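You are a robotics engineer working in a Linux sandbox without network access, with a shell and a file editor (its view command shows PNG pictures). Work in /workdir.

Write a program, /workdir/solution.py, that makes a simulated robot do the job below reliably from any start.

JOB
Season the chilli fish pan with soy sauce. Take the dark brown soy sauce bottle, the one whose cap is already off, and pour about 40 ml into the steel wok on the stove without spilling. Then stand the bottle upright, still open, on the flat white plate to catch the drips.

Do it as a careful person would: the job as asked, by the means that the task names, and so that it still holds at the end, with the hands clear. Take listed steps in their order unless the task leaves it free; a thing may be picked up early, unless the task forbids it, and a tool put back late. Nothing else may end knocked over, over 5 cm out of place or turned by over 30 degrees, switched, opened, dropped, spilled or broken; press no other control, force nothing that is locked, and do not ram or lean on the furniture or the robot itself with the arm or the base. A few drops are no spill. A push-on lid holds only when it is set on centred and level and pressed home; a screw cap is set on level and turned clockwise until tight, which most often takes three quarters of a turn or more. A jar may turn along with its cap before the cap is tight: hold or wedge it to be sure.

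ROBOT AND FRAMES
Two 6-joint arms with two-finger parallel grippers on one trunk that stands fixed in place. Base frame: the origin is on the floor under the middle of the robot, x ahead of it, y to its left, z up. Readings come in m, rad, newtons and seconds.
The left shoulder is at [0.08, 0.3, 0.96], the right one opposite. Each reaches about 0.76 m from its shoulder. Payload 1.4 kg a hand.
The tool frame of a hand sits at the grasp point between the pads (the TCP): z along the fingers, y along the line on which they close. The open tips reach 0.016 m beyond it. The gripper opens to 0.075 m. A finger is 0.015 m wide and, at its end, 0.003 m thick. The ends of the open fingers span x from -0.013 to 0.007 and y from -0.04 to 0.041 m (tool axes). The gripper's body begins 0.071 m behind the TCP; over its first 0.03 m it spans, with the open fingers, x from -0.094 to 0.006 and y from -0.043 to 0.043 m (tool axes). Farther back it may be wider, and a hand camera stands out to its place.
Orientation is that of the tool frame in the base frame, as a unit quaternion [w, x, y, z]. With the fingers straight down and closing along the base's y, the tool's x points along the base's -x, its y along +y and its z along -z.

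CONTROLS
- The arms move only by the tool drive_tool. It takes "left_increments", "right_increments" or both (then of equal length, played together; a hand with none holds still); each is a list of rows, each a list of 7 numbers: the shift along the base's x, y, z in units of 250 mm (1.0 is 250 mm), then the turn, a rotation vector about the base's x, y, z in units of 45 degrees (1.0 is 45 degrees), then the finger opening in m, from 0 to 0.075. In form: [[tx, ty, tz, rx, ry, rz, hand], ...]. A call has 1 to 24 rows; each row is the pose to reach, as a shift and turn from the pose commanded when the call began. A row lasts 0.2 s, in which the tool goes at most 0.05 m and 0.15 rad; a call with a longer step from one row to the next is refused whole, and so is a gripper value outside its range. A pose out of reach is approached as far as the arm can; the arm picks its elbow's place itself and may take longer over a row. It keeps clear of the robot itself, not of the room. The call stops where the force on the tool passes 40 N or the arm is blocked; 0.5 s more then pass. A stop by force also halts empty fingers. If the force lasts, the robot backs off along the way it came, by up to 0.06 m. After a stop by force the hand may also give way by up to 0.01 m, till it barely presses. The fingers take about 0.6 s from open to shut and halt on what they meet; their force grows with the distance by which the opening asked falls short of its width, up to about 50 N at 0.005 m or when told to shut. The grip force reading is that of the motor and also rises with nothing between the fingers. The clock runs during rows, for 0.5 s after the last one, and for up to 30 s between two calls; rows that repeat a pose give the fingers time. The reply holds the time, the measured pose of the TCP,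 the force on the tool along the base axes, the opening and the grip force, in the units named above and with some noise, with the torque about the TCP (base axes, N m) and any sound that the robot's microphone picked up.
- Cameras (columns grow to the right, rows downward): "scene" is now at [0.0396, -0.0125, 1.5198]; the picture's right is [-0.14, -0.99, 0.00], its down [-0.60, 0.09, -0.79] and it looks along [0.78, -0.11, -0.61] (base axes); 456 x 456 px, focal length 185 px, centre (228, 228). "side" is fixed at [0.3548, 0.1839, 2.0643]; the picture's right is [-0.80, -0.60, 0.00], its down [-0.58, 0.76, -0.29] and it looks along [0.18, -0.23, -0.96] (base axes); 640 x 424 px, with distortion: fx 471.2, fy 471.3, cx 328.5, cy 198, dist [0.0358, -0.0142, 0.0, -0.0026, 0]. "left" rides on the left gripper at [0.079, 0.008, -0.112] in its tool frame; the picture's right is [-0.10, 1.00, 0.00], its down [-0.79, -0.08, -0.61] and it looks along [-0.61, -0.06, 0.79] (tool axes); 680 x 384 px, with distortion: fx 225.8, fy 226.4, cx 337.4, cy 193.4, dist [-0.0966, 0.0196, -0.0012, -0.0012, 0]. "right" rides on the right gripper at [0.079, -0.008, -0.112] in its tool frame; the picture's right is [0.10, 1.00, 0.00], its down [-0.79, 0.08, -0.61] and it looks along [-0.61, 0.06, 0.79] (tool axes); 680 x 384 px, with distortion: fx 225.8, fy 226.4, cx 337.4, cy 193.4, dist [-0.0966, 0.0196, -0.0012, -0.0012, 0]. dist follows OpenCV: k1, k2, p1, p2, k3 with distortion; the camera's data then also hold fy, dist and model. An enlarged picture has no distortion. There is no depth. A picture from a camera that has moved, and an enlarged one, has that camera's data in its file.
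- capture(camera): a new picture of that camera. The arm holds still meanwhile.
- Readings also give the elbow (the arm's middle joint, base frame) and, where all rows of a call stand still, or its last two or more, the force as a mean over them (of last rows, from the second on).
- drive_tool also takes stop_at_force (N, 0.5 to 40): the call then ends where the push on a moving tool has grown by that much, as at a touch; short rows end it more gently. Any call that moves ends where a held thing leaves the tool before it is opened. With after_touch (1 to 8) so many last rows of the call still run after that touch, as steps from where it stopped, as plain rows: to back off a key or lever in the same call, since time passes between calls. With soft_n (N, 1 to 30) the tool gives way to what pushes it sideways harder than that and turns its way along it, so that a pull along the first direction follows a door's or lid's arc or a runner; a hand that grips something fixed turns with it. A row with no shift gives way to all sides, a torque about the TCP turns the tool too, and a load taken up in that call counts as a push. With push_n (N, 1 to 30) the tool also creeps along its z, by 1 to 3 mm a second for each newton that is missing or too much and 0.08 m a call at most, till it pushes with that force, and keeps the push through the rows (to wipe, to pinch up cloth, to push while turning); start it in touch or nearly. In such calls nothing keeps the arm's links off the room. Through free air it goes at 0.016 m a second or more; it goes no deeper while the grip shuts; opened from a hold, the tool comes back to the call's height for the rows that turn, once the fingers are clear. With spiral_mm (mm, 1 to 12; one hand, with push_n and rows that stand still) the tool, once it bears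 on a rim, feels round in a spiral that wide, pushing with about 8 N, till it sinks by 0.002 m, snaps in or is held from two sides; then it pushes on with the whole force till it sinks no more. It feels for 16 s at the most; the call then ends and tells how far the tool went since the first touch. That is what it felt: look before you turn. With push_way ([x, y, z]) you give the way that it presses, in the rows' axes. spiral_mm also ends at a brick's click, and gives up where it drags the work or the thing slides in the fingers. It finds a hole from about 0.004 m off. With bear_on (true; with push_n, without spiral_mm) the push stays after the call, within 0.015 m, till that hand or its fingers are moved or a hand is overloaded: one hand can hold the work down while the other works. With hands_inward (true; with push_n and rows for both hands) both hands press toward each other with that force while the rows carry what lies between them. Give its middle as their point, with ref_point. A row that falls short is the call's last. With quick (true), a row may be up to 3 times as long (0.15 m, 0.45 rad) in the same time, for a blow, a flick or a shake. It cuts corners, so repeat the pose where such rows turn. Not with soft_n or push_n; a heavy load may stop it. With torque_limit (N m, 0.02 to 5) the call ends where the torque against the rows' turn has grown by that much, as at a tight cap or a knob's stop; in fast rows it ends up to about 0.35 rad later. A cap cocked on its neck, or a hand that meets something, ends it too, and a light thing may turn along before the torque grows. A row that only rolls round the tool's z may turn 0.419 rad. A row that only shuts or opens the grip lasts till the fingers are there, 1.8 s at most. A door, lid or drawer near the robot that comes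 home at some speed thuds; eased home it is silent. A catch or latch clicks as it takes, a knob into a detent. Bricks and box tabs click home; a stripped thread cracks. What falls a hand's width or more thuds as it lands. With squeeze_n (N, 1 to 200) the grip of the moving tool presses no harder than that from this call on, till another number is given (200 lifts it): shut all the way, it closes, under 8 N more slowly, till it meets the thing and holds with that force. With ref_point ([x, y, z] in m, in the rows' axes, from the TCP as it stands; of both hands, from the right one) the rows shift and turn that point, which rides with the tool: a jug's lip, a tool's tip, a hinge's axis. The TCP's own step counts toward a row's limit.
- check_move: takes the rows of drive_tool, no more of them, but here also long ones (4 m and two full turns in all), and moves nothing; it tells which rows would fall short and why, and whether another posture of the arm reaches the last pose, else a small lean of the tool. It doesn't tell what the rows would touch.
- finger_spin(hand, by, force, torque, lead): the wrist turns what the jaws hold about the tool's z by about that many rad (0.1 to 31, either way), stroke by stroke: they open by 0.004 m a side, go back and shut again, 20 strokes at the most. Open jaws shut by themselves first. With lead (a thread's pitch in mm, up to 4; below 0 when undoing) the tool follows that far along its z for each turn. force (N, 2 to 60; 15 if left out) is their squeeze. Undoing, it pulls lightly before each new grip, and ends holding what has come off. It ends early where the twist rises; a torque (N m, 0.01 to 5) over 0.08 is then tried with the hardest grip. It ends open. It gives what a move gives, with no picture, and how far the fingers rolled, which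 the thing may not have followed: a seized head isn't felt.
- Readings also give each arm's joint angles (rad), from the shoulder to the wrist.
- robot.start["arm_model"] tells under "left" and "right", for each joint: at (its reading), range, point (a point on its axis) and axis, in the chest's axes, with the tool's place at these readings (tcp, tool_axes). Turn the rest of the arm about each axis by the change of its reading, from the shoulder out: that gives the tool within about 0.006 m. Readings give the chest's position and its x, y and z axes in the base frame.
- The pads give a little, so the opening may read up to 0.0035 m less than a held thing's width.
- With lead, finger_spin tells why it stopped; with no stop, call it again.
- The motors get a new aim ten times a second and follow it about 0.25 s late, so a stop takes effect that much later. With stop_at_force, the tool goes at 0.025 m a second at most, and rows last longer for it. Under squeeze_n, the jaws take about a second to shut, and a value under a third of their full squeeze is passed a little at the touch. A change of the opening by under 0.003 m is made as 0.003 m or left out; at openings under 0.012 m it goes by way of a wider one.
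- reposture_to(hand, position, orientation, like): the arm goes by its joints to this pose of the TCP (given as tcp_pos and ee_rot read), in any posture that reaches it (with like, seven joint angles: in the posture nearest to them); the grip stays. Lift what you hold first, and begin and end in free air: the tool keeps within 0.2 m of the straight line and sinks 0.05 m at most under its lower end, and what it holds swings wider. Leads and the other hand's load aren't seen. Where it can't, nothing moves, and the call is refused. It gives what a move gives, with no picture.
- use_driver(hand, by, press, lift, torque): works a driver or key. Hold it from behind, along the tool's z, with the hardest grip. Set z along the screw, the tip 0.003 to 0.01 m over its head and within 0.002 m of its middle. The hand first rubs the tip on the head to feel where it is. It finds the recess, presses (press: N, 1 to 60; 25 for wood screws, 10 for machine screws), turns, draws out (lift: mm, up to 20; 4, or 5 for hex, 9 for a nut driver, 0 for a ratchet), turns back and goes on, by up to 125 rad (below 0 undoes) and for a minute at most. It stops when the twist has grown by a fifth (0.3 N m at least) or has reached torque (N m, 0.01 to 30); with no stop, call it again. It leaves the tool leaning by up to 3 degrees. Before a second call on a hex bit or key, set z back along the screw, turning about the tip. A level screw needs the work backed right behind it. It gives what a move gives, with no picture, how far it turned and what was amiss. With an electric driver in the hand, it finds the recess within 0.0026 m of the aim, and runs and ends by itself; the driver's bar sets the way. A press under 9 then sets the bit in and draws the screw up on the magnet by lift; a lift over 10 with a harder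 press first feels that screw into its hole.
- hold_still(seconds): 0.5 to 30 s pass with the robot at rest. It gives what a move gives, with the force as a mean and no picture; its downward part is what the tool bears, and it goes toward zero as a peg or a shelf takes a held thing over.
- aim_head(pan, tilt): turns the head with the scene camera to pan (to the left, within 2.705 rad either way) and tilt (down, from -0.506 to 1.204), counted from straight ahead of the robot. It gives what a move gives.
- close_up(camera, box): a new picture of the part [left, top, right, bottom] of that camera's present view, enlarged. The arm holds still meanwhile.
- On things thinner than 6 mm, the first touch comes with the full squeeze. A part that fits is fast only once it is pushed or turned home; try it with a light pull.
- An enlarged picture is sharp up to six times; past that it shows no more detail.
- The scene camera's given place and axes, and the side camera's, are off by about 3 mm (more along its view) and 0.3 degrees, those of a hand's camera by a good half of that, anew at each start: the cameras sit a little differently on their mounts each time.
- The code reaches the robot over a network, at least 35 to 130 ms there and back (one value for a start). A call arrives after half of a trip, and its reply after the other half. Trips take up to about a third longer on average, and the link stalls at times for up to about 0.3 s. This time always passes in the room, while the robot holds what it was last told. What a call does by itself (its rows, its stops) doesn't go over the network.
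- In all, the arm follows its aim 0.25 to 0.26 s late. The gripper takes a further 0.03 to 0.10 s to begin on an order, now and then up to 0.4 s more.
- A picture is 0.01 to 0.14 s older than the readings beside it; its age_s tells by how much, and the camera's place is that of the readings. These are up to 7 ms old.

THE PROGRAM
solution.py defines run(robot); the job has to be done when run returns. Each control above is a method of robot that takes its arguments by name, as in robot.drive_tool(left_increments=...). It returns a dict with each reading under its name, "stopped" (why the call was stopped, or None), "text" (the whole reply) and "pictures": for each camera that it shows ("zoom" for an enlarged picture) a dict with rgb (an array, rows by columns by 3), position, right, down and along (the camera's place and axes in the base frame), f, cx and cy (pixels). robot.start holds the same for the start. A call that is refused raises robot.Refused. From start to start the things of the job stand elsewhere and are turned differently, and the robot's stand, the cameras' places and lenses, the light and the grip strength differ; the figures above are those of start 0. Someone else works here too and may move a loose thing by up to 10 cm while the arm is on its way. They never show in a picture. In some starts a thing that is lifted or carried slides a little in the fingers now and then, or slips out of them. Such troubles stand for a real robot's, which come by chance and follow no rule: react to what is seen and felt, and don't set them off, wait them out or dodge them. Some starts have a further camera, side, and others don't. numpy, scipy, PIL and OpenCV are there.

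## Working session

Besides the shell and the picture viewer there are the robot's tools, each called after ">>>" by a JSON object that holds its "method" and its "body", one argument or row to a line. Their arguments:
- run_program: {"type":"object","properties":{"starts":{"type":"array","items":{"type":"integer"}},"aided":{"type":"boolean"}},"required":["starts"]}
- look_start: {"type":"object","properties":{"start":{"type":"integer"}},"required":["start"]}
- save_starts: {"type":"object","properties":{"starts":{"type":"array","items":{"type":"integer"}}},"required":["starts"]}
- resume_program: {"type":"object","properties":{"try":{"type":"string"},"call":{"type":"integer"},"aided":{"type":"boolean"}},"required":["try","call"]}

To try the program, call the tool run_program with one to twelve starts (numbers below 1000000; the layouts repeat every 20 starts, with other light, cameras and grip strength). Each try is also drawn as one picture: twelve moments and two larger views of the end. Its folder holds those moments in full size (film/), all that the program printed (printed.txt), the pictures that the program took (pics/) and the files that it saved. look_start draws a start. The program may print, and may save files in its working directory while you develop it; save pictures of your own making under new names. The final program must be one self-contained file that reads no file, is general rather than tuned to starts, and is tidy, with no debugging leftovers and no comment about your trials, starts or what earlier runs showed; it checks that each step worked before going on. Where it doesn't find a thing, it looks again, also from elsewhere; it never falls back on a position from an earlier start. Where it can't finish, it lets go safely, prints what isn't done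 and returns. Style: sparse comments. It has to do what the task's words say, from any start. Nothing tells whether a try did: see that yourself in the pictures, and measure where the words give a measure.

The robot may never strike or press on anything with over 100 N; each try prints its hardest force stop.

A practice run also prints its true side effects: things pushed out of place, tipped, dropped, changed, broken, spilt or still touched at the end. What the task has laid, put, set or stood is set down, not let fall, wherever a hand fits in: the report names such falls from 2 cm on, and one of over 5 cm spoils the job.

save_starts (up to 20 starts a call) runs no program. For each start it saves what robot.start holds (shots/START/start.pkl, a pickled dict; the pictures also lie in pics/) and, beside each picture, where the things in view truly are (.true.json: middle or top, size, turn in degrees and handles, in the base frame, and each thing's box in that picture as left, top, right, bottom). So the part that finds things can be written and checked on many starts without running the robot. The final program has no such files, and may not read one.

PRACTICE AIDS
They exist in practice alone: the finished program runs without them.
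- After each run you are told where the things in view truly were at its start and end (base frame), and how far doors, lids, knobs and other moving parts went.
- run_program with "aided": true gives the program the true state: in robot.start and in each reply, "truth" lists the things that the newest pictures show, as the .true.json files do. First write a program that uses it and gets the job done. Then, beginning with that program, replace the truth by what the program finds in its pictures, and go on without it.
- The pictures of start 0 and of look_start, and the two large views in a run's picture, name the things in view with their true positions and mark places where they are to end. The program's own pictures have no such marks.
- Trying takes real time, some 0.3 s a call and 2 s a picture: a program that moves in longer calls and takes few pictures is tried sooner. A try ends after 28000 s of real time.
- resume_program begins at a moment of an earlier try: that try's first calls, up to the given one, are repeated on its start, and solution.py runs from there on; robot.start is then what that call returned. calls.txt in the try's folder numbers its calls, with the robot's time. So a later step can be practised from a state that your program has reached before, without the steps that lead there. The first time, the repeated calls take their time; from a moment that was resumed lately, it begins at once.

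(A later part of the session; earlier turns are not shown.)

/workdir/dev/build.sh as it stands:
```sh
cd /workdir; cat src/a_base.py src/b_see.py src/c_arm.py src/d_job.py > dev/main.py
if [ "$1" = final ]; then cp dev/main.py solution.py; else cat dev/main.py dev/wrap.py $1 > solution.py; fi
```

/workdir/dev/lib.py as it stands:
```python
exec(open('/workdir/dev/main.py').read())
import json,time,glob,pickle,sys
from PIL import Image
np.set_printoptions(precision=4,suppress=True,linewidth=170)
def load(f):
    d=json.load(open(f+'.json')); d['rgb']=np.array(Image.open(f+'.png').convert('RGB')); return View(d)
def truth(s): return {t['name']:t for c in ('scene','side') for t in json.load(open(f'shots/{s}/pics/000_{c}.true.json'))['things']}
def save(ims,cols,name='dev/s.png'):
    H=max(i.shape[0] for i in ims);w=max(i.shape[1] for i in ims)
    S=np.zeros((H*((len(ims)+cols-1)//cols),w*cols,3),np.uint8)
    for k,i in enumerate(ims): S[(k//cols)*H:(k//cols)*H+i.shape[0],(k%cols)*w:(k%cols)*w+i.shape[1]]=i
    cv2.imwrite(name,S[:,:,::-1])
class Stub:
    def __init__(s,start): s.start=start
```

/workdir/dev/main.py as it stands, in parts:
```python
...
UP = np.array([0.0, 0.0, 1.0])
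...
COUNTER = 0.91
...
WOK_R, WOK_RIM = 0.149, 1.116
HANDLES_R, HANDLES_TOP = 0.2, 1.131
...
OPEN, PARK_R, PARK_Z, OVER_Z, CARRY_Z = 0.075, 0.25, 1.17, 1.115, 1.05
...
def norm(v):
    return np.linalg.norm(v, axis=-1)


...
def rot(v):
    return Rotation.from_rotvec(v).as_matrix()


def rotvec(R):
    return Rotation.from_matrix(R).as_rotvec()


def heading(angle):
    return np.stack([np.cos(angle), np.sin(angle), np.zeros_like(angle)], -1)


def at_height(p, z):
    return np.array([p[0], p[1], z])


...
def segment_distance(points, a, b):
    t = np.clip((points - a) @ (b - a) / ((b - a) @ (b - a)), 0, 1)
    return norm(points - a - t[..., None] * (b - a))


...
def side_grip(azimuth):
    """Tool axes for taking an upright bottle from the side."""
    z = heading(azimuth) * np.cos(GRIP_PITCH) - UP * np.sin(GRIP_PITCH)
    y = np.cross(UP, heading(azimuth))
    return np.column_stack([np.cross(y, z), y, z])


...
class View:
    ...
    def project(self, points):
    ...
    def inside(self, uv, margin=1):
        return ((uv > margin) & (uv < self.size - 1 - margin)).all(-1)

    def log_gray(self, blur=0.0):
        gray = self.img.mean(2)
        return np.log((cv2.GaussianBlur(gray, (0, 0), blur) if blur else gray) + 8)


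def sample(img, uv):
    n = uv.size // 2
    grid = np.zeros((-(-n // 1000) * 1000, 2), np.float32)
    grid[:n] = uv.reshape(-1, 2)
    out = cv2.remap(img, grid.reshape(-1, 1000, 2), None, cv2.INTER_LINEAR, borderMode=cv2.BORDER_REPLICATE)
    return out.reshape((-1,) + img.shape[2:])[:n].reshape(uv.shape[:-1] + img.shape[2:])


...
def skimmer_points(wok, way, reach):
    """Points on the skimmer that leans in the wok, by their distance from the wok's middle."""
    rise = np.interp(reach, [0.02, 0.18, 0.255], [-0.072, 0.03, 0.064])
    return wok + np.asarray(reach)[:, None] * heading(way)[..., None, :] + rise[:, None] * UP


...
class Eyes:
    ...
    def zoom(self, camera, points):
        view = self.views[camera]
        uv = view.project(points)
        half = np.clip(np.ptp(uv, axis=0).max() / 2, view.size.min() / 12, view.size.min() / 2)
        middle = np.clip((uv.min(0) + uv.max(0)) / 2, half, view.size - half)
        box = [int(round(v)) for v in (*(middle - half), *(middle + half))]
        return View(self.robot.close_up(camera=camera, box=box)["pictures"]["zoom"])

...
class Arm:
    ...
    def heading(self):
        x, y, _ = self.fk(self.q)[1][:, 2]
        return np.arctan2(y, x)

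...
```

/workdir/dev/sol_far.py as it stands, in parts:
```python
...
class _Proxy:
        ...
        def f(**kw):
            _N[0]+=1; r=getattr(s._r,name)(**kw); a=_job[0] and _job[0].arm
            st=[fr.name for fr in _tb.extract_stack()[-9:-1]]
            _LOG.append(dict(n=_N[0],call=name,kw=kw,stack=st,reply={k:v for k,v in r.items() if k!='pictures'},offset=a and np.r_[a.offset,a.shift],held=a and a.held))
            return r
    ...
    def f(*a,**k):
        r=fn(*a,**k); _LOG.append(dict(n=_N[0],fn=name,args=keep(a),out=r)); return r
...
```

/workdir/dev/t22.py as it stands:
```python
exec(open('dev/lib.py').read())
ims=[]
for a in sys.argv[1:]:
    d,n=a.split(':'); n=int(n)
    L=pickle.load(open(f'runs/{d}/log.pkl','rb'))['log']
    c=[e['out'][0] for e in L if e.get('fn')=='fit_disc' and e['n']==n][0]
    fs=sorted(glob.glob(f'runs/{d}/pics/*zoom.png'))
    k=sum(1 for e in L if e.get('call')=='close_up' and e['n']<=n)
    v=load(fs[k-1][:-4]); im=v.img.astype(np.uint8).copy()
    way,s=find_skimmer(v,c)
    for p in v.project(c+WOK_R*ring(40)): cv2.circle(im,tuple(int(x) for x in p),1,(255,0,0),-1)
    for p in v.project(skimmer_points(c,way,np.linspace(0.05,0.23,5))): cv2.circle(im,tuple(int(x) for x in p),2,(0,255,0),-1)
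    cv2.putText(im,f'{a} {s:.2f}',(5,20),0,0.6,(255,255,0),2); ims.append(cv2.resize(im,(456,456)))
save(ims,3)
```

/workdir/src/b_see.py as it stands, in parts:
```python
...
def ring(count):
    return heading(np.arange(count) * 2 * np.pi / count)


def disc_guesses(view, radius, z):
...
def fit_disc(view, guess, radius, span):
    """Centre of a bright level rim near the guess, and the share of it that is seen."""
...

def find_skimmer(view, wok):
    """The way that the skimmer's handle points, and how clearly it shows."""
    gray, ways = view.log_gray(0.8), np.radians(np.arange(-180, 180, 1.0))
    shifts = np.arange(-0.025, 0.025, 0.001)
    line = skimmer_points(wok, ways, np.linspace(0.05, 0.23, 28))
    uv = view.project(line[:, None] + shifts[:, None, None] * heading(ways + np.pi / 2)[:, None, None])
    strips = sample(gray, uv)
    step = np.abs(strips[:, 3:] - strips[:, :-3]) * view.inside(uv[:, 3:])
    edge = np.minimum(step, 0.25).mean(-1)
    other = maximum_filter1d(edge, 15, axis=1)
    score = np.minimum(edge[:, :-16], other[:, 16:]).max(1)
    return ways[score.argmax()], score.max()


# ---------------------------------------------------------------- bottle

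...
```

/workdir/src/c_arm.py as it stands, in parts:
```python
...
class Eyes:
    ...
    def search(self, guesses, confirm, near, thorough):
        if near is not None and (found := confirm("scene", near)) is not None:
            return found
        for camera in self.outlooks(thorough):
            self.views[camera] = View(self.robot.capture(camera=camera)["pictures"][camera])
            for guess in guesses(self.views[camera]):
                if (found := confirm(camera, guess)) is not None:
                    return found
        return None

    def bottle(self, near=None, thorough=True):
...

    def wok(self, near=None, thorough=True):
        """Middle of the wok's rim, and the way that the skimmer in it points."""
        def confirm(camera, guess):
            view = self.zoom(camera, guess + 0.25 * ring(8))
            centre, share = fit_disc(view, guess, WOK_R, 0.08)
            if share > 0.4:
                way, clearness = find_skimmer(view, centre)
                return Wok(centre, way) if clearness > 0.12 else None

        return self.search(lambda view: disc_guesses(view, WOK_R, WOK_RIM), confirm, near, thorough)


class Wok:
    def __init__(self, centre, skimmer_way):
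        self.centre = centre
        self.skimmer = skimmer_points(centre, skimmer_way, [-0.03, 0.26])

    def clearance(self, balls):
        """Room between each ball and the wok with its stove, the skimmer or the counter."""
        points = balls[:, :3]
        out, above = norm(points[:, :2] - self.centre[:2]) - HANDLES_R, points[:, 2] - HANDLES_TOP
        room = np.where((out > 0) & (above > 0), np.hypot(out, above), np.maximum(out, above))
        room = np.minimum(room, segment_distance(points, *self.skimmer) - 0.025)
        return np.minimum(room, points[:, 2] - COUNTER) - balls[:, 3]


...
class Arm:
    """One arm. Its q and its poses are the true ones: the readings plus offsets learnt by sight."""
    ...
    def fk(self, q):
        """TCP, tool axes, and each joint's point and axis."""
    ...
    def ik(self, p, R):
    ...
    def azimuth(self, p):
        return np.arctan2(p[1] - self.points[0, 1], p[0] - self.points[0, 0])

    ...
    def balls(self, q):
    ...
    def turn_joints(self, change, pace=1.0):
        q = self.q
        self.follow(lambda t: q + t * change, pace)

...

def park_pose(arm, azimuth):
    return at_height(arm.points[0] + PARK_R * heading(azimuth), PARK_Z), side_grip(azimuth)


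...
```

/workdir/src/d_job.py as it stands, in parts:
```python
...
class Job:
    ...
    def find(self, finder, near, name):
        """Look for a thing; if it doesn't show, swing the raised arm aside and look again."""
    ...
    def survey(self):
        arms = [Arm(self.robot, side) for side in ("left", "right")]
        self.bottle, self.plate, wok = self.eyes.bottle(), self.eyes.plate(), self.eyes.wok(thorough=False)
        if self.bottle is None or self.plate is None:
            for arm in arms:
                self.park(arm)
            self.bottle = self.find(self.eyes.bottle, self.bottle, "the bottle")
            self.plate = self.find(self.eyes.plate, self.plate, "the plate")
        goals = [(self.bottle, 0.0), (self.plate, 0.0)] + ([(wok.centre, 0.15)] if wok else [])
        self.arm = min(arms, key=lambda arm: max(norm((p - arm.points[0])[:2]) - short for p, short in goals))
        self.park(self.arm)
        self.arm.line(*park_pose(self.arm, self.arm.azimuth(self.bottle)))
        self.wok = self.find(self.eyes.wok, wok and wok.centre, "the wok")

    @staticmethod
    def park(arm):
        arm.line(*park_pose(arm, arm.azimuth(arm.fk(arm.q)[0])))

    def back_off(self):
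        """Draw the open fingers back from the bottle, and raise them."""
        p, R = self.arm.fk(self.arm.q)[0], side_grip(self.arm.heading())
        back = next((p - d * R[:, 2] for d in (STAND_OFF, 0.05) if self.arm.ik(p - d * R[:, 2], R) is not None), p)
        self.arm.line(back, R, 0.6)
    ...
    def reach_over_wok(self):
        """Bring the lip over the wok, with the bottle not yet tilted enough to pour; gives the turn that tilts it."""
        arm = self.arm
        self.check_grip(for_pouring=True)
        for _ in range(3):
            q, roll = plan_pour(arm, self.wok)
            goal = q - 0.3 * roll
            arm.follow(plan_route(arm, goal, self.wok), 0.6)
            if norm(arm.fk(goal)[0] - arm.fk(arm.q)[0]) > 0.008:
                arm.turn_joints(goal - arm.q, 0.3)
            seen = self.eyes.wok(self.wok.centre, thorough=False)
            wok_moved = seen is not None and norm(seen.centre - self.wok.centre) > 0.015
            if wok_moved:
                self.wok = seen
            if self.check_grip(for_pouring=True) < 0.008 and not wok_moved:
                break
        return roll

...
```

View /workdir/dev/s.png

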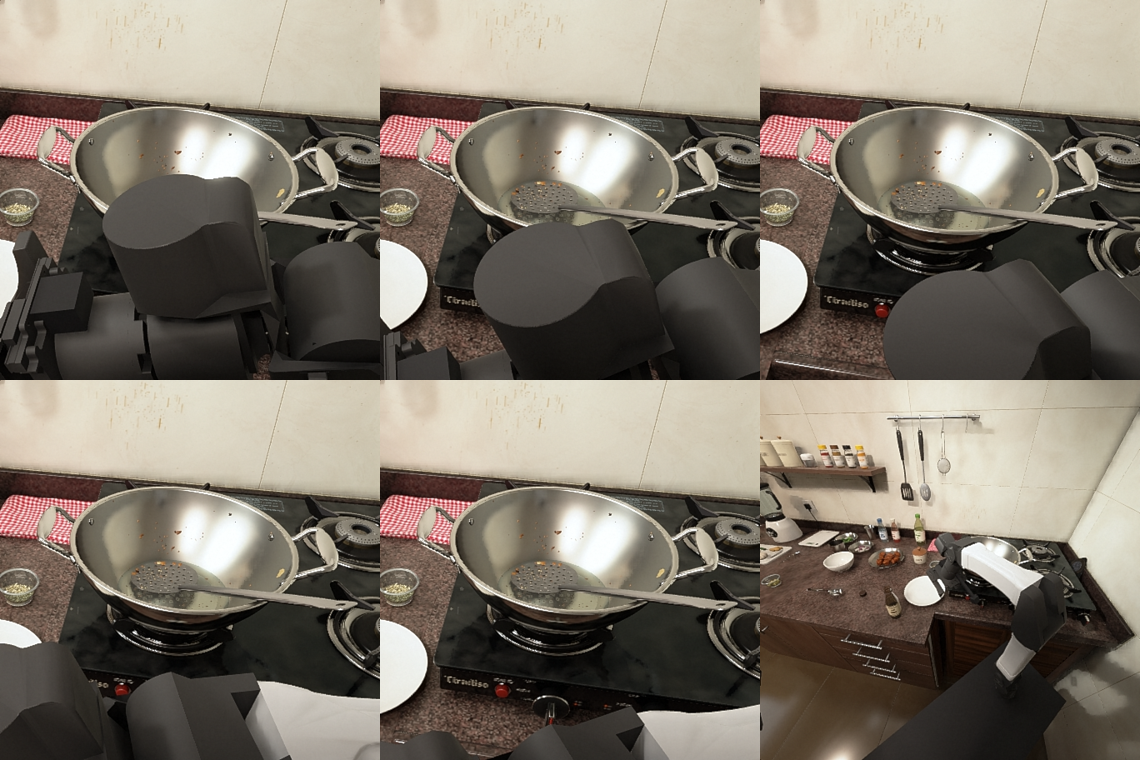

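```bash
cd /workdir && cat > dev/t23.py <<'E'
exec(open('dev/lib.py').read())
def curve(view,wok):
    gray, ways = view.log_gray(0.8), np.radians(np.arange(-180, 180, 1.0))
    shifts = np.arange(-0.025, 0.025, 0.001)
    line = skimmer_points(wok, ways, np.linspace(0.05, 0.23, 28))
    uv = view.project(line[:, None] + shifts[:, None, None] * heading(ways + np.pi / 2)[:, None, None])
    strips = sample(gray, uv)
    step = np.abs(strips[:, 3:] - strips[:, :-3]) * view.inside(uv[:, 3:])
    edge = np.minimum(step, 0.25).mean(-1)
    other = maximum_filter1d(edge, 15, axis=1)
    return np.degrees(ways),np.minimum(edge[:, :-16], other[:, 16:]).max(1)
def cases():
    for d in sorted(glob.glob('runs/0*')):
        try: L=pickle.load(open(d+'/log.pkl','rb'))
        except Exception: continue
        if not isinstance(L,dict) or not L['start'].get('truth'): continue
        yaw=[t for t in L['start']['truth'] if t['name']=='steel skimmer'][0]['yaw']; L=L['log']
        fs=sorted(glob.glob(f'{d}/pics/*zoom.png'))
        for e in L:
            if e.get('fn')=='fit_disc' and e['out'][0][2]>1 and e['out'][1]>0.6 and (e['n']<20):
                k=sum(1 for x in L if x.get('call')=='close_up' and x['n']<=e['n'])
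                yield d[5:]+':%d'%e['n'],load(fs[k-1][:-4]),e['out'][0],yaw
if __name__=='__main__':
    out=[]
    for name,v,c,yaw in cases():
        w,s=curve(v,c); dw=(w-yaw+180)%360-180; t=np.abs(dw)<12; f=np.abs(dw)>20
        out.append('%s %.2f/%.2f(%d)'%(name,s[t].max(),s[f].max(),dw[f][s[f].argmax()]))
    print(' | '.join(out))
E
python dev/t23.py; python dev/t22.py 009_start20:6 009_start20:9 008_start6:18
```

```text
005_start1:6 0.17/0.13(-50) | 005_start1:9 0.16/0.13(-49) | 006_start1:6 0.17/0.13(-50) | 006_start1:9 0.17/0.13(-49) | 007_start10:6 0.15/0.15(-42) | 007_start10:9 0.16/0.14(-41) | 007_start14:6 0.16/0.14(-37) | 007_start14:9 0.16/0.13(-44) | 007_start3:6 0.16/0.14(-44) | 007_start3:9 0.15/0.13(-42) | 008_start0:6 0.17/0.15(-44) | 008_start0:9 0.16/0.15(-45) | 008_start11:6 0.17/0.14(-41) | 008_start11:9 0.16/0.14(-42) | 008_start13:6 0.19/0.14(-47) | 008_start13:9 0.19/0.14(-47) | 008_start2:6 0.19/0.15(-52) | 008_start2:9 0.20/0.15(-55) | 008_start4:6 0.18/0.14(-37) | 008_start4:9 0.18/0.14(-37) | 008_start5:6 0.18/0.15(-39) | 008_start5:9 0.18/0.14(-45) | 008_start6:18 0.21/0.14(149) | 008_start8:6 0.20/0.16(-50) | 008_start8:9 0.20/0.15(-51) | 008_start9:6 0.15/0.14(-37) | 008_start9:9 0.16/0.13(-38) | 009_start11:6 0.17/0.14(-41) | 009_start11:9 0.16/0.14(-42) | 009_start15:6 0.16/0.15(-44) | 009_start15:9 0.16/0.13(-42) | 009_start17:6 0.17/0.13(-35) | 009_start18:6 0.16/0.13(-43) | 009_start18:9 0.16/0.13(-43) | 009_start19:6 0.18/0.15(-48) | 009_start19:9 0.18/0.14(-47) | 009_start20:6 0.16/0.16(-45) | 009_start20:9 0.15/0.13(-46) | 009_start5:6 0.18/0.15(-39) | 009_start5:9 0.17/0.13(-44) | 010_start21:6 0.17/0.13(-45) | 010_start21:9 0.16/0.13(-42) | 010_start29:6 0.16/0.13(-34) | 010_start29:9 0.16/0.13(-39) | 010_start32:18 0.20/0.14(174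) | 011_start22:6 0.19/0.12(-63) | 011_start22:9 0.18/0.14(-51) | 012_start26:7 0.17/0.13(-46) | 012_start26:9 0.17/0.13(-46) | 012_start26:11 0.17/0.13(-46)
```

View /workdir/dev/s.png

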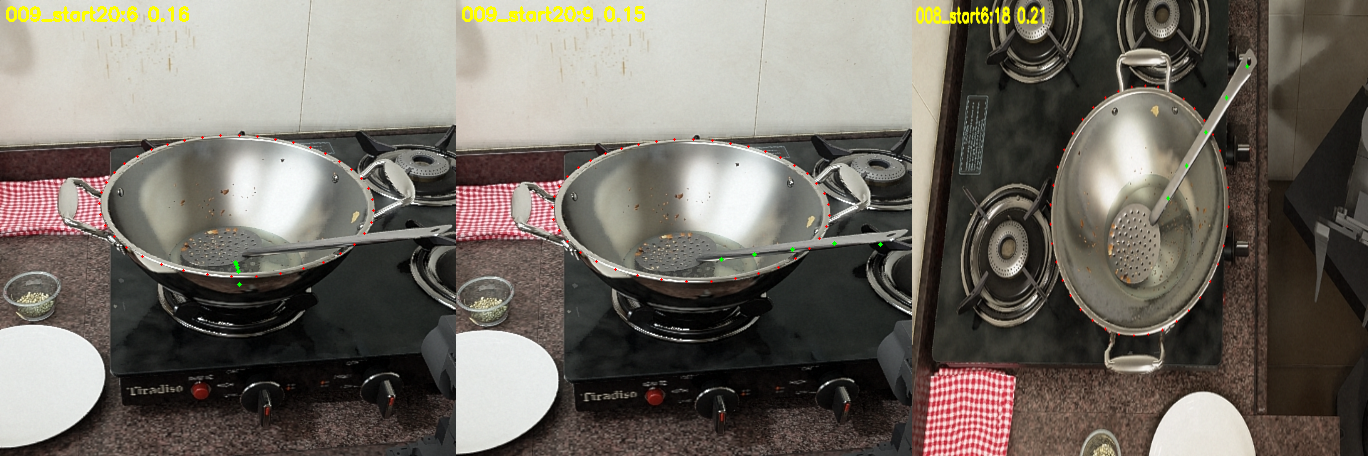

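```bash
cd /workdir && cat > dev/t24.py <<'E'
__name__='x'
exec(open('dev/t23.py').read())
def curve2(view,wok):
    gray, ways = view.log_gray(0.8), np.radians(np.arange(-180, 180, 1.0))
    reach, shifts = np.linspace(0.05, 0.24, 39), np.arange(-0.03, 0.03, 0.001)
    line = skimmer_points(wok, ways, reach)
    uv = view.project(line[:, None] + shifts[:, None, None] * heading(ways + np.pi / 2)[:, None, None])
    strips, usable = sample(gray, uv), view.inside(uv[:, 14:-14])
    left, right = strips[:, 14:-14] - strips[:, :-28], strips[:, 14:-14] - strips[:, 28:]
    ridge, groove = np.minimum(left, right), np.minimum(-left, -right)
    out=(np.clip(ridge, 0, 0.4)*usable)[..., reach>0.165].mean(-1)
    inn=(np.clip(np.maximum(ridge,groove), 0, 0.25)*usable)[..., reach<0.14].mean(-1)
    length=norm(uv[:,30,-1]-uv[:,30,0]); w=np.minimum(1,length/length.max()*2.5)
    return np.degrees(ways),(out+inn).max(1)*w
out=[]
for name,v,c,yaw in cases():
    w,s=curve2(v,c); dw=(w-yaw+180)%360-180; t=np.abs(dw)<12; f=np.abs(dw)>20
    out.append('%s %.2f(%d)/%.2f(%d)'%(name[4:].replace('start',''),s[t].max(),dw[t][s[t].argmax()],s[f].max(),dw[f][s[f].argmax()]))
print(' | '.join(out))
E
python dev/t24.py
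```

```text
1:6 0.54(7)/0.23(24) | 1:9 0.54(8)/0.24(27) | 1:6 0.54(7)/0.23(24) | 1:9 0.54(6)/0.24(27) | 10:6 0.52(8)/0.23(22) | 10:9 0.52(7)/0.22(22) | 14:6 0.52(7)/0.23(24) | 14:9 0.54(7)/0.23(24) | 3:6 0.51(8)/0.22(22) | 3:9 0.56(7)/0.22(22) | 0:6 0.49(9)/0.16(29) | 0:9 0.50(8)/0.17(29) | 11:6 0.49(9)/0.25(23) | 11:9 0.49(5)/0.24(-25) | 13:6 0.48(5)/0.17(-65) | 13:9 0.48(5)/0.18(-65) | 2:6 0.43(3)/0.21(-72) | 2:9 0.47(3)/0.22(25) | 4:6 0.50(3)/0.21(24) | 4:9 0.49(3)/0.21(27) | 5:6 0.52(10)/0.23(25) | 5:9 0.51(8)/0.23(26) | 6:18 0.58(2)/0.35(31) | 8:6 0.50(4)/0.19(-92) | 8:9 0.49(4)/0.18(-92) | 9:6 0.53(9)/0.24(31) | 9:9 0.53(8)/0.24(31) | 11:6 0.49(9)/0.25(23) | 11:9 0.49(6)/0.24(-25) | 15:6 0.54(9)/0.24(21) | 15:9 0.53(7)/0.24(21) | 17:6 0.52(8)/0.23(29) | 18:6 0.52(6)/0.23(24) | 18:9 0.51(7)/0.23(23) | 19:6 0.47(3)/0.17(-91) | 19:9 0.48(4)/0.19(-94) | 20:6 0.49(8)/0.20(-67) | 20:9 0.49(8)/0.22(-68) | 5:6 0.52(10)/0.23(25) | 5:9 0.51(8)/0.22(26) | 21:6 0.54(6)/0.23(24) | 21:9 0.55(5)/0.23(24) | 29:6 0.51(6)/0.23(25) | 29:9 0.51(6)/0.23(24) | 32:18 0.61(-2)/0.33(170) | 22:6 0.44(8)/0.22(-75) | 22:9 0.44(8)/0.22(24) | 26:7 0.57(7)/0.25(30) | 26:9 0.56(7)/0.25(30) | 26:11 0.57(6)/0.25(30)
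```

```bash
cd /workdir && sed -i 's/np.arange(-0.03, 0.03, 0.001)/np.arange(-0.02, 0.0201, 0.001)/; s/uv\[:,30,-1\]-uv\[:,30,0\]/uv[:,20,-1]-uv[:,20,0]/' dev/t24.py && python dev/t24.py | cut -c1-1500
```

```text
1:6 0.51(5)/0.21(26) | 1:9 0.53(5)/0.24(27) | 1:6 0.51(5)/0.21(26) | 1:9 0.53(5)/0.24(27) | 10:6 0.49(5)/0.22(27) | 10:9 0.52(5)/0.21(27) | 14:6 0.50(5)/0.22(26) | 14:9 0.52(5)/0.21(26) | 3:6 0.46(6)/0.22(24) | 3:9 0.54(6)/0.20(25) | 0:6 0.45(6)/0.16(-64) | 0:9 0.48(6)/0.15(-64) | 11:6 0.47(5)/0.24(26) | 11:9 0.49(5)/0.21(26) | 13:6 0.48(2)/0.17(26) | 13:9 0.48(2)/0.17(26) | 2:6 0.43(3)/0.21(-72) | 2:9 0.47(3)/0.22(-72) | 4:6 0.50(3)/0.21(27) | 4:9 0.49(3)/0.21(27) | 5:6 0.50(5)/0.22(26) | 5:9 0.49(5)/0.23(26) | 6:18 0.58(2)/0.34(146) | 8:6 0.50(4)/0.17(-69) | 8:9 0.49(4)/0.18(-69) | 9:6 0.51(6)/0.23(26) | 9:9 0.49(6)/0.23(27) | 11:6 0.47(5)/0.24(26) | 11:9 0.49(6)/0.20(26) | 15:6 0.47(6)/0.22(25) | 15:9 0.49(5)/0.22(25) | 17:6 0.49(5)/0.21(23) | 18:6 0.51(5)/0.23(25) | 18:9 0.50(5)/0.23(26) | 19:6 0.47(3)/0.17(-91) | 19:9 0.48(4)/0.17(26) | 20:6 0.48(5)/0.20(-66) | 20:9 0.48(5)/0.22(-65) | 5:6 0.50(5)/0.22(26) | 5:9 0.49(5)/0.22(26) | 21:6 0.54(5)/0.23(28) | 21:9 0.55(5)/0.23(28) | 29:6 0.51(6)/0.23(26) | 29:9 0.51(6)/0.23(25) | 32:18 0.60(0)/0.33(170) | 22:6 0.42(4)/0.20(-71) | 22:9 0.43(6)/0.21(28) | 26:7 0.54(5)/0.25(30) | 26:9 0.53(5)/0.25(30) | 26:11 0.54(5)/0.25(30)
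```

```bash
cd /workdir && python - <<'E'
def sub(p,a,b):
    s=open(p).read(); assert a in s,a; open(p,'w').write(s.replace(a,b))
def between(p,a,b):
    s=open(p).read(); return s[s.index(a):s.index(b)]
p='src/b_see.py'
sub(p,between(p,"def find_skimmer","# ---------------------------------------------------------------- bottle"),'''def find_skimmer(view, wok):
    """The way that the skimmer's handle points, a long streak that is bright outside the rim; None if unclear."""
    ways, reach = np.radians(np.arange(-180, 180, 1.0)), np.linspace(0.05, 0.24, 39)
    across = np.arange(-0.02, 0.0201, 0.001)[:, None, None] * heading(ways + np.pi / 2)[:, None, None]
    uv = view.project(skimmer_points(wok, ways, reach)[:, None] + across)
    strips, uv = sample(view.log_gray(0.8), uv), uv[:, 14:-14]
    leads = (strips[:, 14:-14] - np.array([strips[:, :-28], strips[:, 28:]])) * view.inside(uv)
    outside = np.clip(leads.min(0), 0, 0.4)[..., reach > 0.165].mean(-1)
    within = np.clip(np.maximum(leads.min(0), -leads.max(0)), 0, 0.25)[..., reach < 0.14].mean(-1)
    length = norm(uv[:, 6, -1] - uv[:, 6, 0])
    score = (outside + within).max(1) * np.minimum(1, 2.5 * length / length.max())
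    return ways[score.argmax()] if score.max() > 0.3 else None


''')
p='src/c_arm.py'
sub(p,between(p,"    def wok(self","class Wok:"),'''    def wok(self, near=None, thorough=True):
        """Middle of the wok's rim."""
        def confirm(camera, guess):
            centre, share = fit_disc(self.zoom(camera, guess + 0.25 * ring(8)), guess, WOK_R, 0.08)
            if share > 0.4:
                return centre

        return self.search(lambda view: disc_guesses(view, WOK_R, WOK_RIM), confirm, near, thorough)

    def skimmer(self, wok):
        """The way that the skimmer in the wok points."""
        def confirm(camera, centre):
            return find_skimmer(self.zoom(camera, centre + 0.25 * ring(8)), centre)

        return self.search(lambda view: [wok], confirm, wok, True)


''')
sub(p,'''        self.centre = centre
''','''        self.centre, self.skimmer_way = centre, skimmer_way
''')
sub(p,'''                if (found := confirm(camera, guess)) is not None:
                    return found
        return None
''','''                if (near is None or norm(guess - near) < 0.25) and (found := confirm(camera, guess)) is not None:
                    return found
        return None
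''')
sub(p,'''def park_pose(arm, azimuth):
    return at_height(arm.points[0] + PARK_R * heading(azimuth), PARK_Z), side_grip(azimuth)
''','''def park_pose(arm, azimuth, radius=PARK_R):
    return at_height(arm.points[0] + radius * heading(azimuth), PARK_Z), side_grip(azimuth)
''')
p='src/d_job.py'
sub(p,between(p,"        goals = [(self.bottle","    @staticmethod"),'''        goals = [(self.bottle, 0.0), (self.plate, 0.0)] + ([] if wok is None else [(wok, 0.15)])
        arm = self.arm = min(arms, key=lambda arm: max(norm((p - arm.points[0])[:2]) - short for p, short in goals))
        self.park(arm)
        # Swung across the chest, the arm hides nothing of the stove.
        arm.turn_joints(arm.ik(*park_pose(arm, -1.1 * np.sign(arm.points[0, 1]), 0.32)) - arm.q)
        wok = self.find(self.eyes.wok, wok, "the wok")
        self.wok = Wok(wok, self.find(self.eyes.skimmer, wok, "the skimmer"))

''')
sub(p,'''            wok_moved = seen is not None and norm(seen.centre - self.wok.centre) > 0.015
            if wok_moved:
                self.wok = seen
''','''            wok_moved = seen is not None and norm(seen - self.wok.centre) > 0.015
            if wok_moved:
                self.wok = Wok(seen, self.wok.skimmer_way)
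''')
E
sh dev/build.sh; cat > dev/t25.py <<'E'
__name__='x'
exec(open('dev/t23.py').read())
print([ (None if (w:=find_skimmer(v,c)) is None else int((np.degrees(w)-yaw+180)%360-180)) for name,v,c,yaw in cases()])
for s in range(20):
    st=pickle.load(open(f'shots/{s}/start.pkl','rb')); T=truth(s)
    w=at_height(T['steel kadai']['centre'],WOK_RIM); b=at_height(T['soy sauce bottle']['centre'],COUNTER)
    wok=Wok(w,np.radians(T['steel skimmer']['yaw']+3))
    arm=Arm(Stub(st),'right' if s in (6,7,12,16,17) else 'left')
    p0,R0=arm.fk(arm.q)[:2]; p1,R1=park_pose(arm,arm.azimuth(p0)); cl=[]; cb=[]
    def note(q):
        B=arm.balls(q); B2=B.copy()
        pts=B[:,:3]; out,above=norm(pts[:,:2]-w[:2])-0.16,pts[:,2]-HANDLES_TOP
        room=np.where((out>0)&(above>0),np.hypot(out,above),np.maximum(out,above)); room=np.minimum(room,segment_distance(pts,*wok.skimmer)-0.015)
        cl.append((room-B[:,3]).min()); cb.append((segment_distance(pts,b,b+0.168*UP)-0.026-B[:,3]).min())
    for t in np.linspace(0,1,15): note(arm.ik(p0+t*(p1-p0),rot(t*rotvec(R1@R0.T))@R0))
    a=(min(cl),min(cb)); cl.clear(); cb.clear()
    q0=arm.ik(p1,R1); q1=arm.ik(*park_pose(arm,-1.1*np.sign(arm.points[0,1]),0.32))
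    for t in np.linspace(0,1,15): note(q0+t*(q1-q0))
    print(s,'park wok %.3f bottle %.3f | swing wok %.3f bottle %.3f'%(*a,min(cl),min(cb)))
E
python dev/t25.py
```

```text
[5, 5, 5, 5, 5, 5, 5, 5, 6, 6, 6, 6, 5, 5, 2, 2, 3, 3, 3, 3, 5, 5, 2, 4, 4, 6, 6, 5, 6, 6, 5, 5, 5, 5, 3, 4, 5, 5, 5, 5, 5, 5, 6, 6, 0, 4, 6, 5, 5, 5]
0 park wok 0.322 bottle 0.112 | swing wok 0.305 bottle 0.094
1 park wok 0.425 bottle 0.245 | swing wok 0.230 bottle 0.092
2 park wok 0.509 bottle 0.244 | swing wok 0.280 bottle 0.081
3 park wok 0.424 bottle 0.187 | swing wok 0.229 bottle 0.067
4 park wok 0.426 bottle 0.246 | swing wok 0.229 bottle 0.073
5 park wok 0.426 bottle 0.217 | swing wok 0.229 bottle 0.068
6 park wok 0.017 bottle 0.152 | swing wok 0.059 bottle 0.176
7 park wok 0.020 bottle 0.277 | swing wok 0.053 bottle 0.244
8 park wok 0.467 bottle 0.193 | swing wok 0.254 bottle 0.063
9 park wok 0.385 bottle 0.203 | swing wok 0.208 bottle 0.077
10 park wok 0.425 bottle 0.169 | swing wok 0.230 bottle 0.064
11 park wok 0.425 bottle 0.146 | swing wok 0.229 bottle 0.068
12 park wok 0.020 bottle 0.258 | swing wok 0.054 bottle 0.222
13 park wok 0.467 bottle 0.270 | swing wok 0.254 bottle 0.098
14 park wok 0.426 bottle 0.151 | swing wok 0.229 bottle 0.078
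15 park wok 0.426 bottle 0.214 | swing wok 0.229 bottle 0.069
16 park wok 0.021 bottle 0.262 | swing wok 0.058 bottle 0.239
17 park wok 0.092 bottle 0.100 | swing wok 0.139 bottle 0.150
18 park wok 0.424 bottle 0.213 | swing wok 0.229 bottle 0.064
19 park wok 0.466 bottle 0.234 | swing wok 0.254 bottle 0.071
```

```bash
cd /workdir && cat > dev/t26.py <<'E'
exec(open('dev/lib.py').read())
for s in (6,7,16):
    st=pickle.load(open(f'shots/{s}/start.pkl','rb')); T=truth(s)
    w=at_height(T['steel kadai']['centre'],WOK_RIM); wok=Wok(w,np.radians(T['steel skimmer']['yaw']+3))
    arm=Arm(Stub(st),'right'); p0,R0=arm.fk(arm.q)[:2]; p1,R1=park_pose(arm,arm.azimuth(p0)); o=[]
    for t in np.linspace(0,1,9):
        B=arm.balls(arm.ik(p0+t*(p1-p0),rot(t*rotvec(R1@R0.T))@R0)); pts=B[:,:3]
        out,above=norm(pts[:,:2]-w[:2])-0.15,pts[:,2]-WOK_RIM
        room=np.where((out>0)&(above>0),np.hypot(out,above),np.maximum(out,above))-B[:,3]
        o.append('%d(%d)'%(1000*room.min(),room.argmin()))
    print(s,o, T['steel kadai']['handles'])
E
python dev/t26.py
```

```text
6 ['27(4)', '28(14)', '32(14)', '35(12)', '39(12)', '42(12)', '49(12)', '61(12)', '76(12)'] [[0.307, -0.649, 1.124], [0.558, -0.386, 1.124]]
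7 ['36(0)', '43(14)', '47(14)', '52(12)', '51(12)', '51(12)', '52(12)', '59(12)', '70(12)'] [[0.343, -0.613, 1.124], [0.593, -0.351, 1.124]]
16 ['38(0)', '49(14)', '53(14)', '59(12)', '58(12)', '58(12)', '59(12)', '65(12)', '75(12)'] [[0.378, -0.578, 1.124], [0.629, -0.316, 1.124]]
```

>>> {"method": "run_program", "body": {
  "starts": [46,47,56,37,40],
  "aided": true
}}

```text
start 46: the program ran to its end; ended at 127 s after 158 calls; force stops 0; side effects: none; picture: runs/013_start46/film.png
truly, at the start (base frame, m): soy sauce bottle middle [0.502, -0.093, 0.994], turned -111.0 degrees; steel kadai middle [0.433, -0.518, 1.076], turned -134.0 degrees; serving plate middle [0.551, -0.26, 0.92], turned -45.0 degrees; igniter button middle [0.377, -0.387, 0.951], slid to -0.0 (shut 0.0, open 0.006); front left burner knob middle [0.318, -0.42, 0.954], turned to 0.0 degrees (shut 0.0, open 170.0); steel skimmer middle [0.348, -0.511, 1.103], turned 173.0 degrees; large burner head middle [0.433, -0.518, 1.008], turned -60.0 degrees; pan support middle [0.433, -0.518, 1.012], turned -88.0 degrees; back left burner knob middle [0.224, -0.514, 0.954], turned to 0.0 degrees (shut 0.0, open 170.0); chopped garlic bowl middle [0.672, -0.396, 0.929], turned -135.0 degrees; back right burner knob middle [0.13, -0.608, 0.954], turned to 0.0 degrees (shut 0.0, open 170.0); salt pot lid middle [0.806, -0.361, 0.984], turned -135.0 degrees; gas stove middle [0.42, -0.719, 0.958], turned -135.0 degrees; salt pot middle [0.806, -0.361, 0.941], turned -127.0 degrees; bottle cap middle [0.707, 0.0, 0.918], turned -135.0 degrees
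truly, at the end (base frame, m): soy sauce bottle middle [0.558, -0.26, 1.0], turned -144.0 degrees; steel kadai middle [0.433, -0.518, 1.076], turned -134.0 degrees; serving plate middle [0.551, -0.26, 0.92], turned -45.0 degrees; front left burner knob middle [0.318, -0.42, 0.954], turned to 0.0 degrees (shut 0.0, open 170.0); steel skimmer middle [0.348, -0.511, 1.103], turned 173.0 degrees; back left burner knob middle [0.224, -0.514, 0.954], turned to 0.0 degrees (shut 0.0, open 170.0); back right burner knob middle [0.13, -0.608, 0.954], turned to 0.0 degrees (shut 0.0, open 170.0)
truly, parts that move: igniter button slides from 0 (shut) to 6 (open) mm: -0 at the start, -0 to -0 on the way, -0 at the end; front left burner knob turns from 0 (shut) to 170 (open) degrees: 0 at the start, 0 to 0 on the way, 0 at the end; back left burner knob turns from 0 (shut) to 170 (open) degrees: 0 at the start, 0 to 0 on the way, 0 at the end; back right burner knob turns from 0 (shut) to 170 (open) degrees: 0 at the start, 0 to 0 on the way, 0 at the end; top drawer unit drawer slides from 0 (shut) to 475 (open) mm: 0 at the start, 0 to 0 on the way, 0 at the end; second drawer unit drawer slides from 0 (shut) to 475 (open) mm: 0 at the start, 0 to 0 on the way, 0 at the end
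Poured 40 of 112 ml.
Done: the bottle stands open on the plate.

start 47: the program ran to its end; ended at 119 s after 160 calls; force stops 0; side effects: none; picture: runs/013_start47/film.png
truly, at the start (base frame, m): soy sauce bottle middle [0.562, -0.039, 0.994], turned 101.0 degrees; steel kadai middle [0.468, -0.482, 1.076], turned -134.0 degrees; serving plate middle [0.624, -0.214, 0.92], turned 140.0 degrees; front left burner knob middle [0.354, -0.385, 0.954], turned to 0.0 degrees (shut 0.0, open 170.0); igniter button middle [0.413, -0.352, 0.951], slid to -0.0 (shut 0.0, open 0.006); back left burner knob middle [0.259, -0.479, 0.954], turned to 0.0 degrees (shut 0.0, open 170.0); steel skimmer middle [0.383, -0.476, 1.103], turned 173.0 degrees; large burner head middle [0.468, -0.482, 1.008], turned -60.0 degrees; pan support middle [0.468, -0.482, 1.012], turned -88.0 degrees; back right burner knob middle [0.165, -0.573, 0.954], turned to 0.0 degrees (shut 0.0, open 170.0); small burner head middle [0.242, -0.702, 1.008], turned -85.0 degrees; pan support middle [0.242, -0.702, 1.012], turned -86.0 degrees; gas stove middle [0.455, -0.683, 0.958], turned -135.0 degrees; chopped garlic bowl middle [0.707, -0.361, 0.929], turned -135.0 degrees; front right burner knob middle [0.071, -0.667, 0.954], turned to 0.0 degrees (shut 0.0, open 170.0)
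truly, at the end (base frame, m): soy sauce bottle middle [0.628, -0.213, 1.0], turned 70.0 degrees; steel kadai middle [0.468, -0.482, 1.076], turned -134.0 degrees; serving plate middle [0.624, -0.214, 0.92], turned 140.0 degrees; front left burner knob middle [0.354, -0.385, 0.954], turned to 0.0 degrees (shut 0.0, open 170.0); steel skimmer middle [0.383, -0.476, 1.103], turned 173.0 degrees; back left burner knob middle [0.259, -0.479, 0.954], turned to 0.0 degrees (shut 0.0, open 170.0); pan support middle [0.468, -0.482, 1.012], turned -88.0 degrees; back right burner knob middle [0.165, -0.573, 0.954], turned to 0.0 degrees (shut 0.0, open 170.0)
truly, parts that move: front left burner knob turns from 0 (shut) to 170 (open) degrees: 0 at the start, 0 to 0 on the way, 0 at the end; igniter button slides from 0 (shut) to 6 (open) mm: -0 at the start, -0 to -0 on the way, -0 at the end; back left burner knob turns from 0 (shut) to 170 (open) degrees: 0 at the start, 0 to 0 on the way, 0 at the end; back right burner knob turns from 0 (shut) to 170 (open) degrees: 0 at the start, 0 to 0 on the way, 0 at the end; front right burner knob turns from 0 (shut) to 170 (open) degrees: 0 at the start, 0 to 0 on the way, 0 at the end; top drawer unit drawer slides from 0 (shut) to 475 (open) mm: 0 at the start, 0 to 0 on the way, 0 at the end; second drawer unit drawer slides from 0 (shut) to 475 (open) mm: 0 at the start, 0 to 0 on the way, 0 at the end
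Poured 39 of 117 ml.
Done: the bottle stands open on the plate.

start 56: the program ran to its end; ended at 115 s after 147 calls; force stops 0; side effects: none; picture: runs/013_start56/film.png
truly, at the start (base frame, m): soy sauce bottle middle [0.564, -0.063, 0.994], turned 65.0 degrees; steel kadai middle [0.503, -0.447, 1.076], turned -134.0 degrees; serving plate middle [0.678, -0.165, 0.92], turned -137.0 degrees; front left burner knob middle [0.389, -0.349, 0.954], turned to 0.0 degrees (shut 0.0, open 170.0); back left burner knob middle [0.295, -0.443, 0.954], turned to 0.0 degrees (shut 0.0, open 170.0); igniter button middle [0.448, -0.316, 0.951], slid to -0.0 (shut 0.0, open 0.006); steel skimmer middle [0.419, -0.44, 1.103], turned 173.0 degrees; large burner head middle [0.503, -0.447, 1.008], turned -60.0 degrees; pan support middle [0.503, -0.447, 1.012], turned -88.0 degrees; back right burner knob middle [0.201, -0.537, 0.954], turned to 0.0 degrees (shut 0.0, open 170.0); small burner head middle [0.278, -0.666, 1.008], turned -85.0 degrees; pan support middle [0.278, -0.666, 1.012], turned -86.0 degrees; gas stove middle [0.491, -0.648, 0.958], turned -135.0 degrees; front right burner knob middle [0.107, -0.631, 0.954], turned to 0.0 degrees (shut 0.0, open 170.0); chopped garlic bowl middle [0.742, -0.325, 0.929], turned -135.0 degrees
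truly, at the end (base frame, m): soy sauce bottle middle [0.678, -0.165, 1.0], turned 41.0 degrees; steel kadai middle [0.503, -0.447, 1.076], turned -134.0 degrees; serving plate middle [0.678, -0.165, 0.92], turned -137.0 degrees; front left burner knob middle [0.389, -0.349, 0.954], turned to 0.0 degrees (shut 0.0, open 170.0); steel skimmer middle [0.419, -0.44, 1.103], turned 173.0 degrees; back left burner knob middle [0.295, -0.443, 0.954], turned to 0.0 degrees (shut 0.0, open 170.0); pan support middle [0.503, -0.447, 1.012], turned -88.0 degrees; back right burner knob middle [0.201, -0.537, 0.954], turned to 0.0 degrees (shut 0.0, open 170.0)
truly, parts that move: front left burner knob turns from 0 (shut) to 170 (open) degrees: 0 at the start, 0 to 0 on the way, 0 at the end; back left burner knob turns from 0 (shut) to 170 (open) degrees: 0 at the start, 0 to 0 on the way, 0 at the end; igniter button slides from 0 (shut) to 6 (open) mm: -0 at the start, -0 to -0 on the way, -0 at the end; back right burner knob turns from 0 (shut) to 170 (open) degrees: 0 at the start, 0 to 0 on the way, 0 at the end; front right burner knob turns from 0 (shut) to 170 (open) degrees: 0 at the start, 0 to 0 on the way, 0 at the end; top drawer unit drawer slides from 0 (shut) to 475 (open) mm: 0 at the start, 0 to 0 on the way, 0 at the end; second drawer unit drawer slides from 0 (shut) to 475 (open) mm: 0 at the start, 0 to 0 on the way, 0 at the end
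Poured 38 of 105 ml.
Done: the bottle stands open on the plate.

start 37: the program ran to its end; ended at 125 s after 159 calls; force stops 0; side effects: none; picture: runs/013_start37/film.png
truly, at the start (base frame, m): soy sauce bottle middle [0.465, -0.095, 0.994], turned 169.0 degrees; steel kadai middle [0.503, -0.518, 1.076], turned -134.0 degrees; serving plate middle [0.636, -0.283, 0.92], turned -135.0 degrees; front left burner knob middle [0.389, -0.42, 0.954], turned to 0.0 degrees (shut 0.0, open 170.0); igniter button middle [0.448, -0.387, 0.951], slid to -0.0 (shut 0.0, open 0.006); back left burner knob middle [0.295, -0.514, 0.954], turned to 0.0 degrees (shut 0.0, open 170.0); pan support middle [0.503, -0.518, 1.012], turned -88.0 degrees; steel skimmer middle [0.419, -0.511, 1.103], turned 173.0 degrees; back right burner knob middle [0.201, -0.608, 0.954], turned to 0.0 degrees (shut 0.0, open 170.0)
truly, at the end (base frame, m): soy sauce bottle middle [0.643, -0.283, 1.0], turned 120.0 degrees; steel kadai middle [0.503, -0.518, 1.076], turned -134.0 degrees; serving plate middle [0.636, -0.283, 0.92], turned -135.0 degrees; front left burner knob middle [0.389, -0.42, 0.954], turned to 0.0 degrees (shut 0.0, open 170.0); steel skimmer middle [0.419, -0.511, 1.103], turned 173.0 degrees; back left burner knob middle [0.295, -0.514, 0.954], turned to 0.0 degrees (shut 0.0, open 170.0); pan support middle [0.503, -0.518, 1.012], turned -88.0 degrees; back right burner knob middle [0.201, -0.608, 0.954], turned to 0.0 degrees (shut 0.0, open 170.0)
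truly, parts that move: front left burner knob turns from 0 (shut) to 170 (open) degrees: 0 at the start, 0 to 0 on the way, 0 at the end; igniter button slides from 0 (shut) to 6 (open) mm: -0 at the start, -0 to -0 on the way, -0 at the end; back left burner knob turns from 0 (shut) to 170 (open) degrees: 0 at the start, 0 to 0 on the way, 0 at the end; back right burner knob turns from 0 (shut) to 170 (open) degrees: 0 at the start, 0 to 0 on the way, 0 at the end; top drawer unit drawer slides from 0 (shut) to 475 (open) mm: 0 at the start, 0 to 0 on the way, 0 at the end
Poured 37 of 99 ml.
Done: the bottle stands open on the plate.

start 40: the program ran to its end; ended at 118 s after 140 calls; force stops 0; side effects: none; picture: runs/013_start40/film.png
truly, at the start (base frame, m): soy sauce bottle middle [0.402, 0.114, 0.994], turned -46.0 degrees; steel kadai middle [0.722, -0.11, 1.076], turned -89.0 degrees; serving plate middle [0.65, 0.15, 0.92], turned -90.0 degrees; back left burner knob middle [0.572, -0.255, 0.954], turned to 0.0 degrees (shut 0.0, open 170.0); back right burner knob middle [0.572, -0.388, 0.954], turned to 0.0 degrees (shut 0.0, open 170.0); front left burner knob middle [0.572, -0.122, 0.954], turned to 0.0 degrees (shut 0.0, open 170.0); bottle cap middle [0.55, 0.45, 0.918], turned -90.0 degrees; front right burner knob middle [0.572, -0.521, 0.954], turned to 0.0 degrees (shut 0.0, open 170.0); igniter button middle [0.59, -0.057, 0.951], slid to -0.0 (shut 0.0, open 0.006); top drawer unit drawer middle [0.612, 0.385, 0.779], slid to 0.0 (shut 0.0, open 0.475); pan support middle [0.717, -0.425, 1.012], turned -41.0 degrees; small burner head middle [0.717, -0.425, 1.008], turned -40.0 degrees; steel skimmer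 middle [0.658, -0.165, 1.103], turned -142.0 degrees; tablespoon middle [0.53, 0.65, 0.919], turned -90.0 degrees; pan support middle [0.722, -0.11, 1.012], turned -43.0 degrees; second drawer unit drawer middle [0.612, 0.385, 0.635], slid to 0.0 (shut 0.0, open 0.475)
truly, at the end (base frame, m): soy sauce bottle middle [0.653, 0.148, 1.0], turned -31.0 degrees; steel kadai middle [0.722, -0.11, 1.076], turned -89.0 degrees; serving plate middle [0.65, 0.15, 0.92], turned -90.0 degrees; back left burner knob middle [0.572, -0.255, 0.954], turned to 0.0 degrees (shut 0.0, open 170.0); back right burner knob middle [0.572, -0.388, 0.954], turned to 0.0 degrees (shut 0.0, open 170.0); front left burner knob middle [0.572, -0.122, 0.954], turned to 0.0 degrees (shut 0.0, open 170.0); front right burner knob middle [0.572, -0.521, 0.954], turned to 0.0 degrees (shut 0.0, open 170.0); igniter button middle [0.59, -0.057, 0.951], slid to -0.0 (shut 0.0, open 0.006); pan support middle [0.717, -0.425, 1.012], turned -41.0 degrees; small burner head middle [0.717, -0.425, 1.008], turned -40.0 degrees; steel skimmer middle [0.658, -0.165, 1.103], turned -142.0 degrees; pan support middle [0.722, -0.11, 1.012], turned -43.0 degrees; large burner head middle [0.722, -0.11, 1.008], turned -15.0 degrees; bottle cap middle [0.55, 0.45, 0.918], turned -90.0 degrees
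truly, parts that move: back left burner knob turns from 0 (shut) to 170 (open) degrees: 0 at the start, 0 to 0 on the way, 0 at the end; back right burner knob turns from 0 (shut) to 170 (open) degrees: 0 at the start, 0 to 0 on the way, 0 at the end; front left burner knob turns from 0 (shut) to 170 (open) degrees: 0 at the start, 0 to 0 on the way, 0 at the end; front right burner knob turns from 0 (shut) to 170 (open) degrees: 0 at the start, 0 to 0 on the way, 0 at the end; igniter button slides from 0 (shut) to 6 (open) mm: -0 at the start, -0 to -0 on the way, -0 at the end; top drawer unit drawer slides from 0 (shut) to 475 (open) mm: 0 at the start, 0 to 0 on the way, 0 at the end; second drawer unit drawer slides from 0 (shut) to 475 (open) mm: 0 at the start, 0 to 0 on the way, 0 at the end
Poured 37 of 107 ml.
Done: the bottle stands open on the plate.
```

```bash
cd /workdir && python dev/t14.py 013; python - <<'E'
import pickle,glob,numpy as np
for d in sorted(glob.glob('runs/013*')):
    L=pickle.load(open(d+'/log.pkl','rb'))
    yaw=[t for t in L['start']['truth'] if t['name']=='steel skimmer'][0]['yaw']
    print(d,'side' in L['start']['pictures'],[(e['n'],round(float(e['out'][1]),2)) for e in L['log'] if e.get('fn')=='fit_disc' and e['out'][0][2]>1],[None if e['out'] is None else int((np.degrees(e['out'])-yaw+180)%360-180) for e in L['log'] if e.get('fn')=='find_skimmer'])
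E
```

```text
runs/013_start37 True [(6, 0.62), (9, 0.62), (27, 0.4), (29, 0.17), (30, 0.19), (31, 0.18)] [6]
runs/013_start40 True [(6, 0.62), (9, 0.63), (30, 0.5)] [6]
runs/013_start46 True [(6, 0.51), (9, 0.72), (27, 0.41)] [4]
runs/013_start47 True [(6, 0.21), (7, 0.09), (8, 0.2), (9, 0.59), (12, 0.75), (31, 0.38), (33, 0.23), (34, 0.23)] [5]
runs/013_start56 True [(6, 0.56), (9, 0.74), (27, 0.42)] [5]Traceback (most recent call last):
  File "/workdir/dev/t14.py", line 8, in <module>
    if e.get('fn')=='find_skimmer' and wok is None: wok=Wok(c,e['out'][0])
                                                              ~~~~~~~~^^^
IndexError: invalid index to scalar variable.
```

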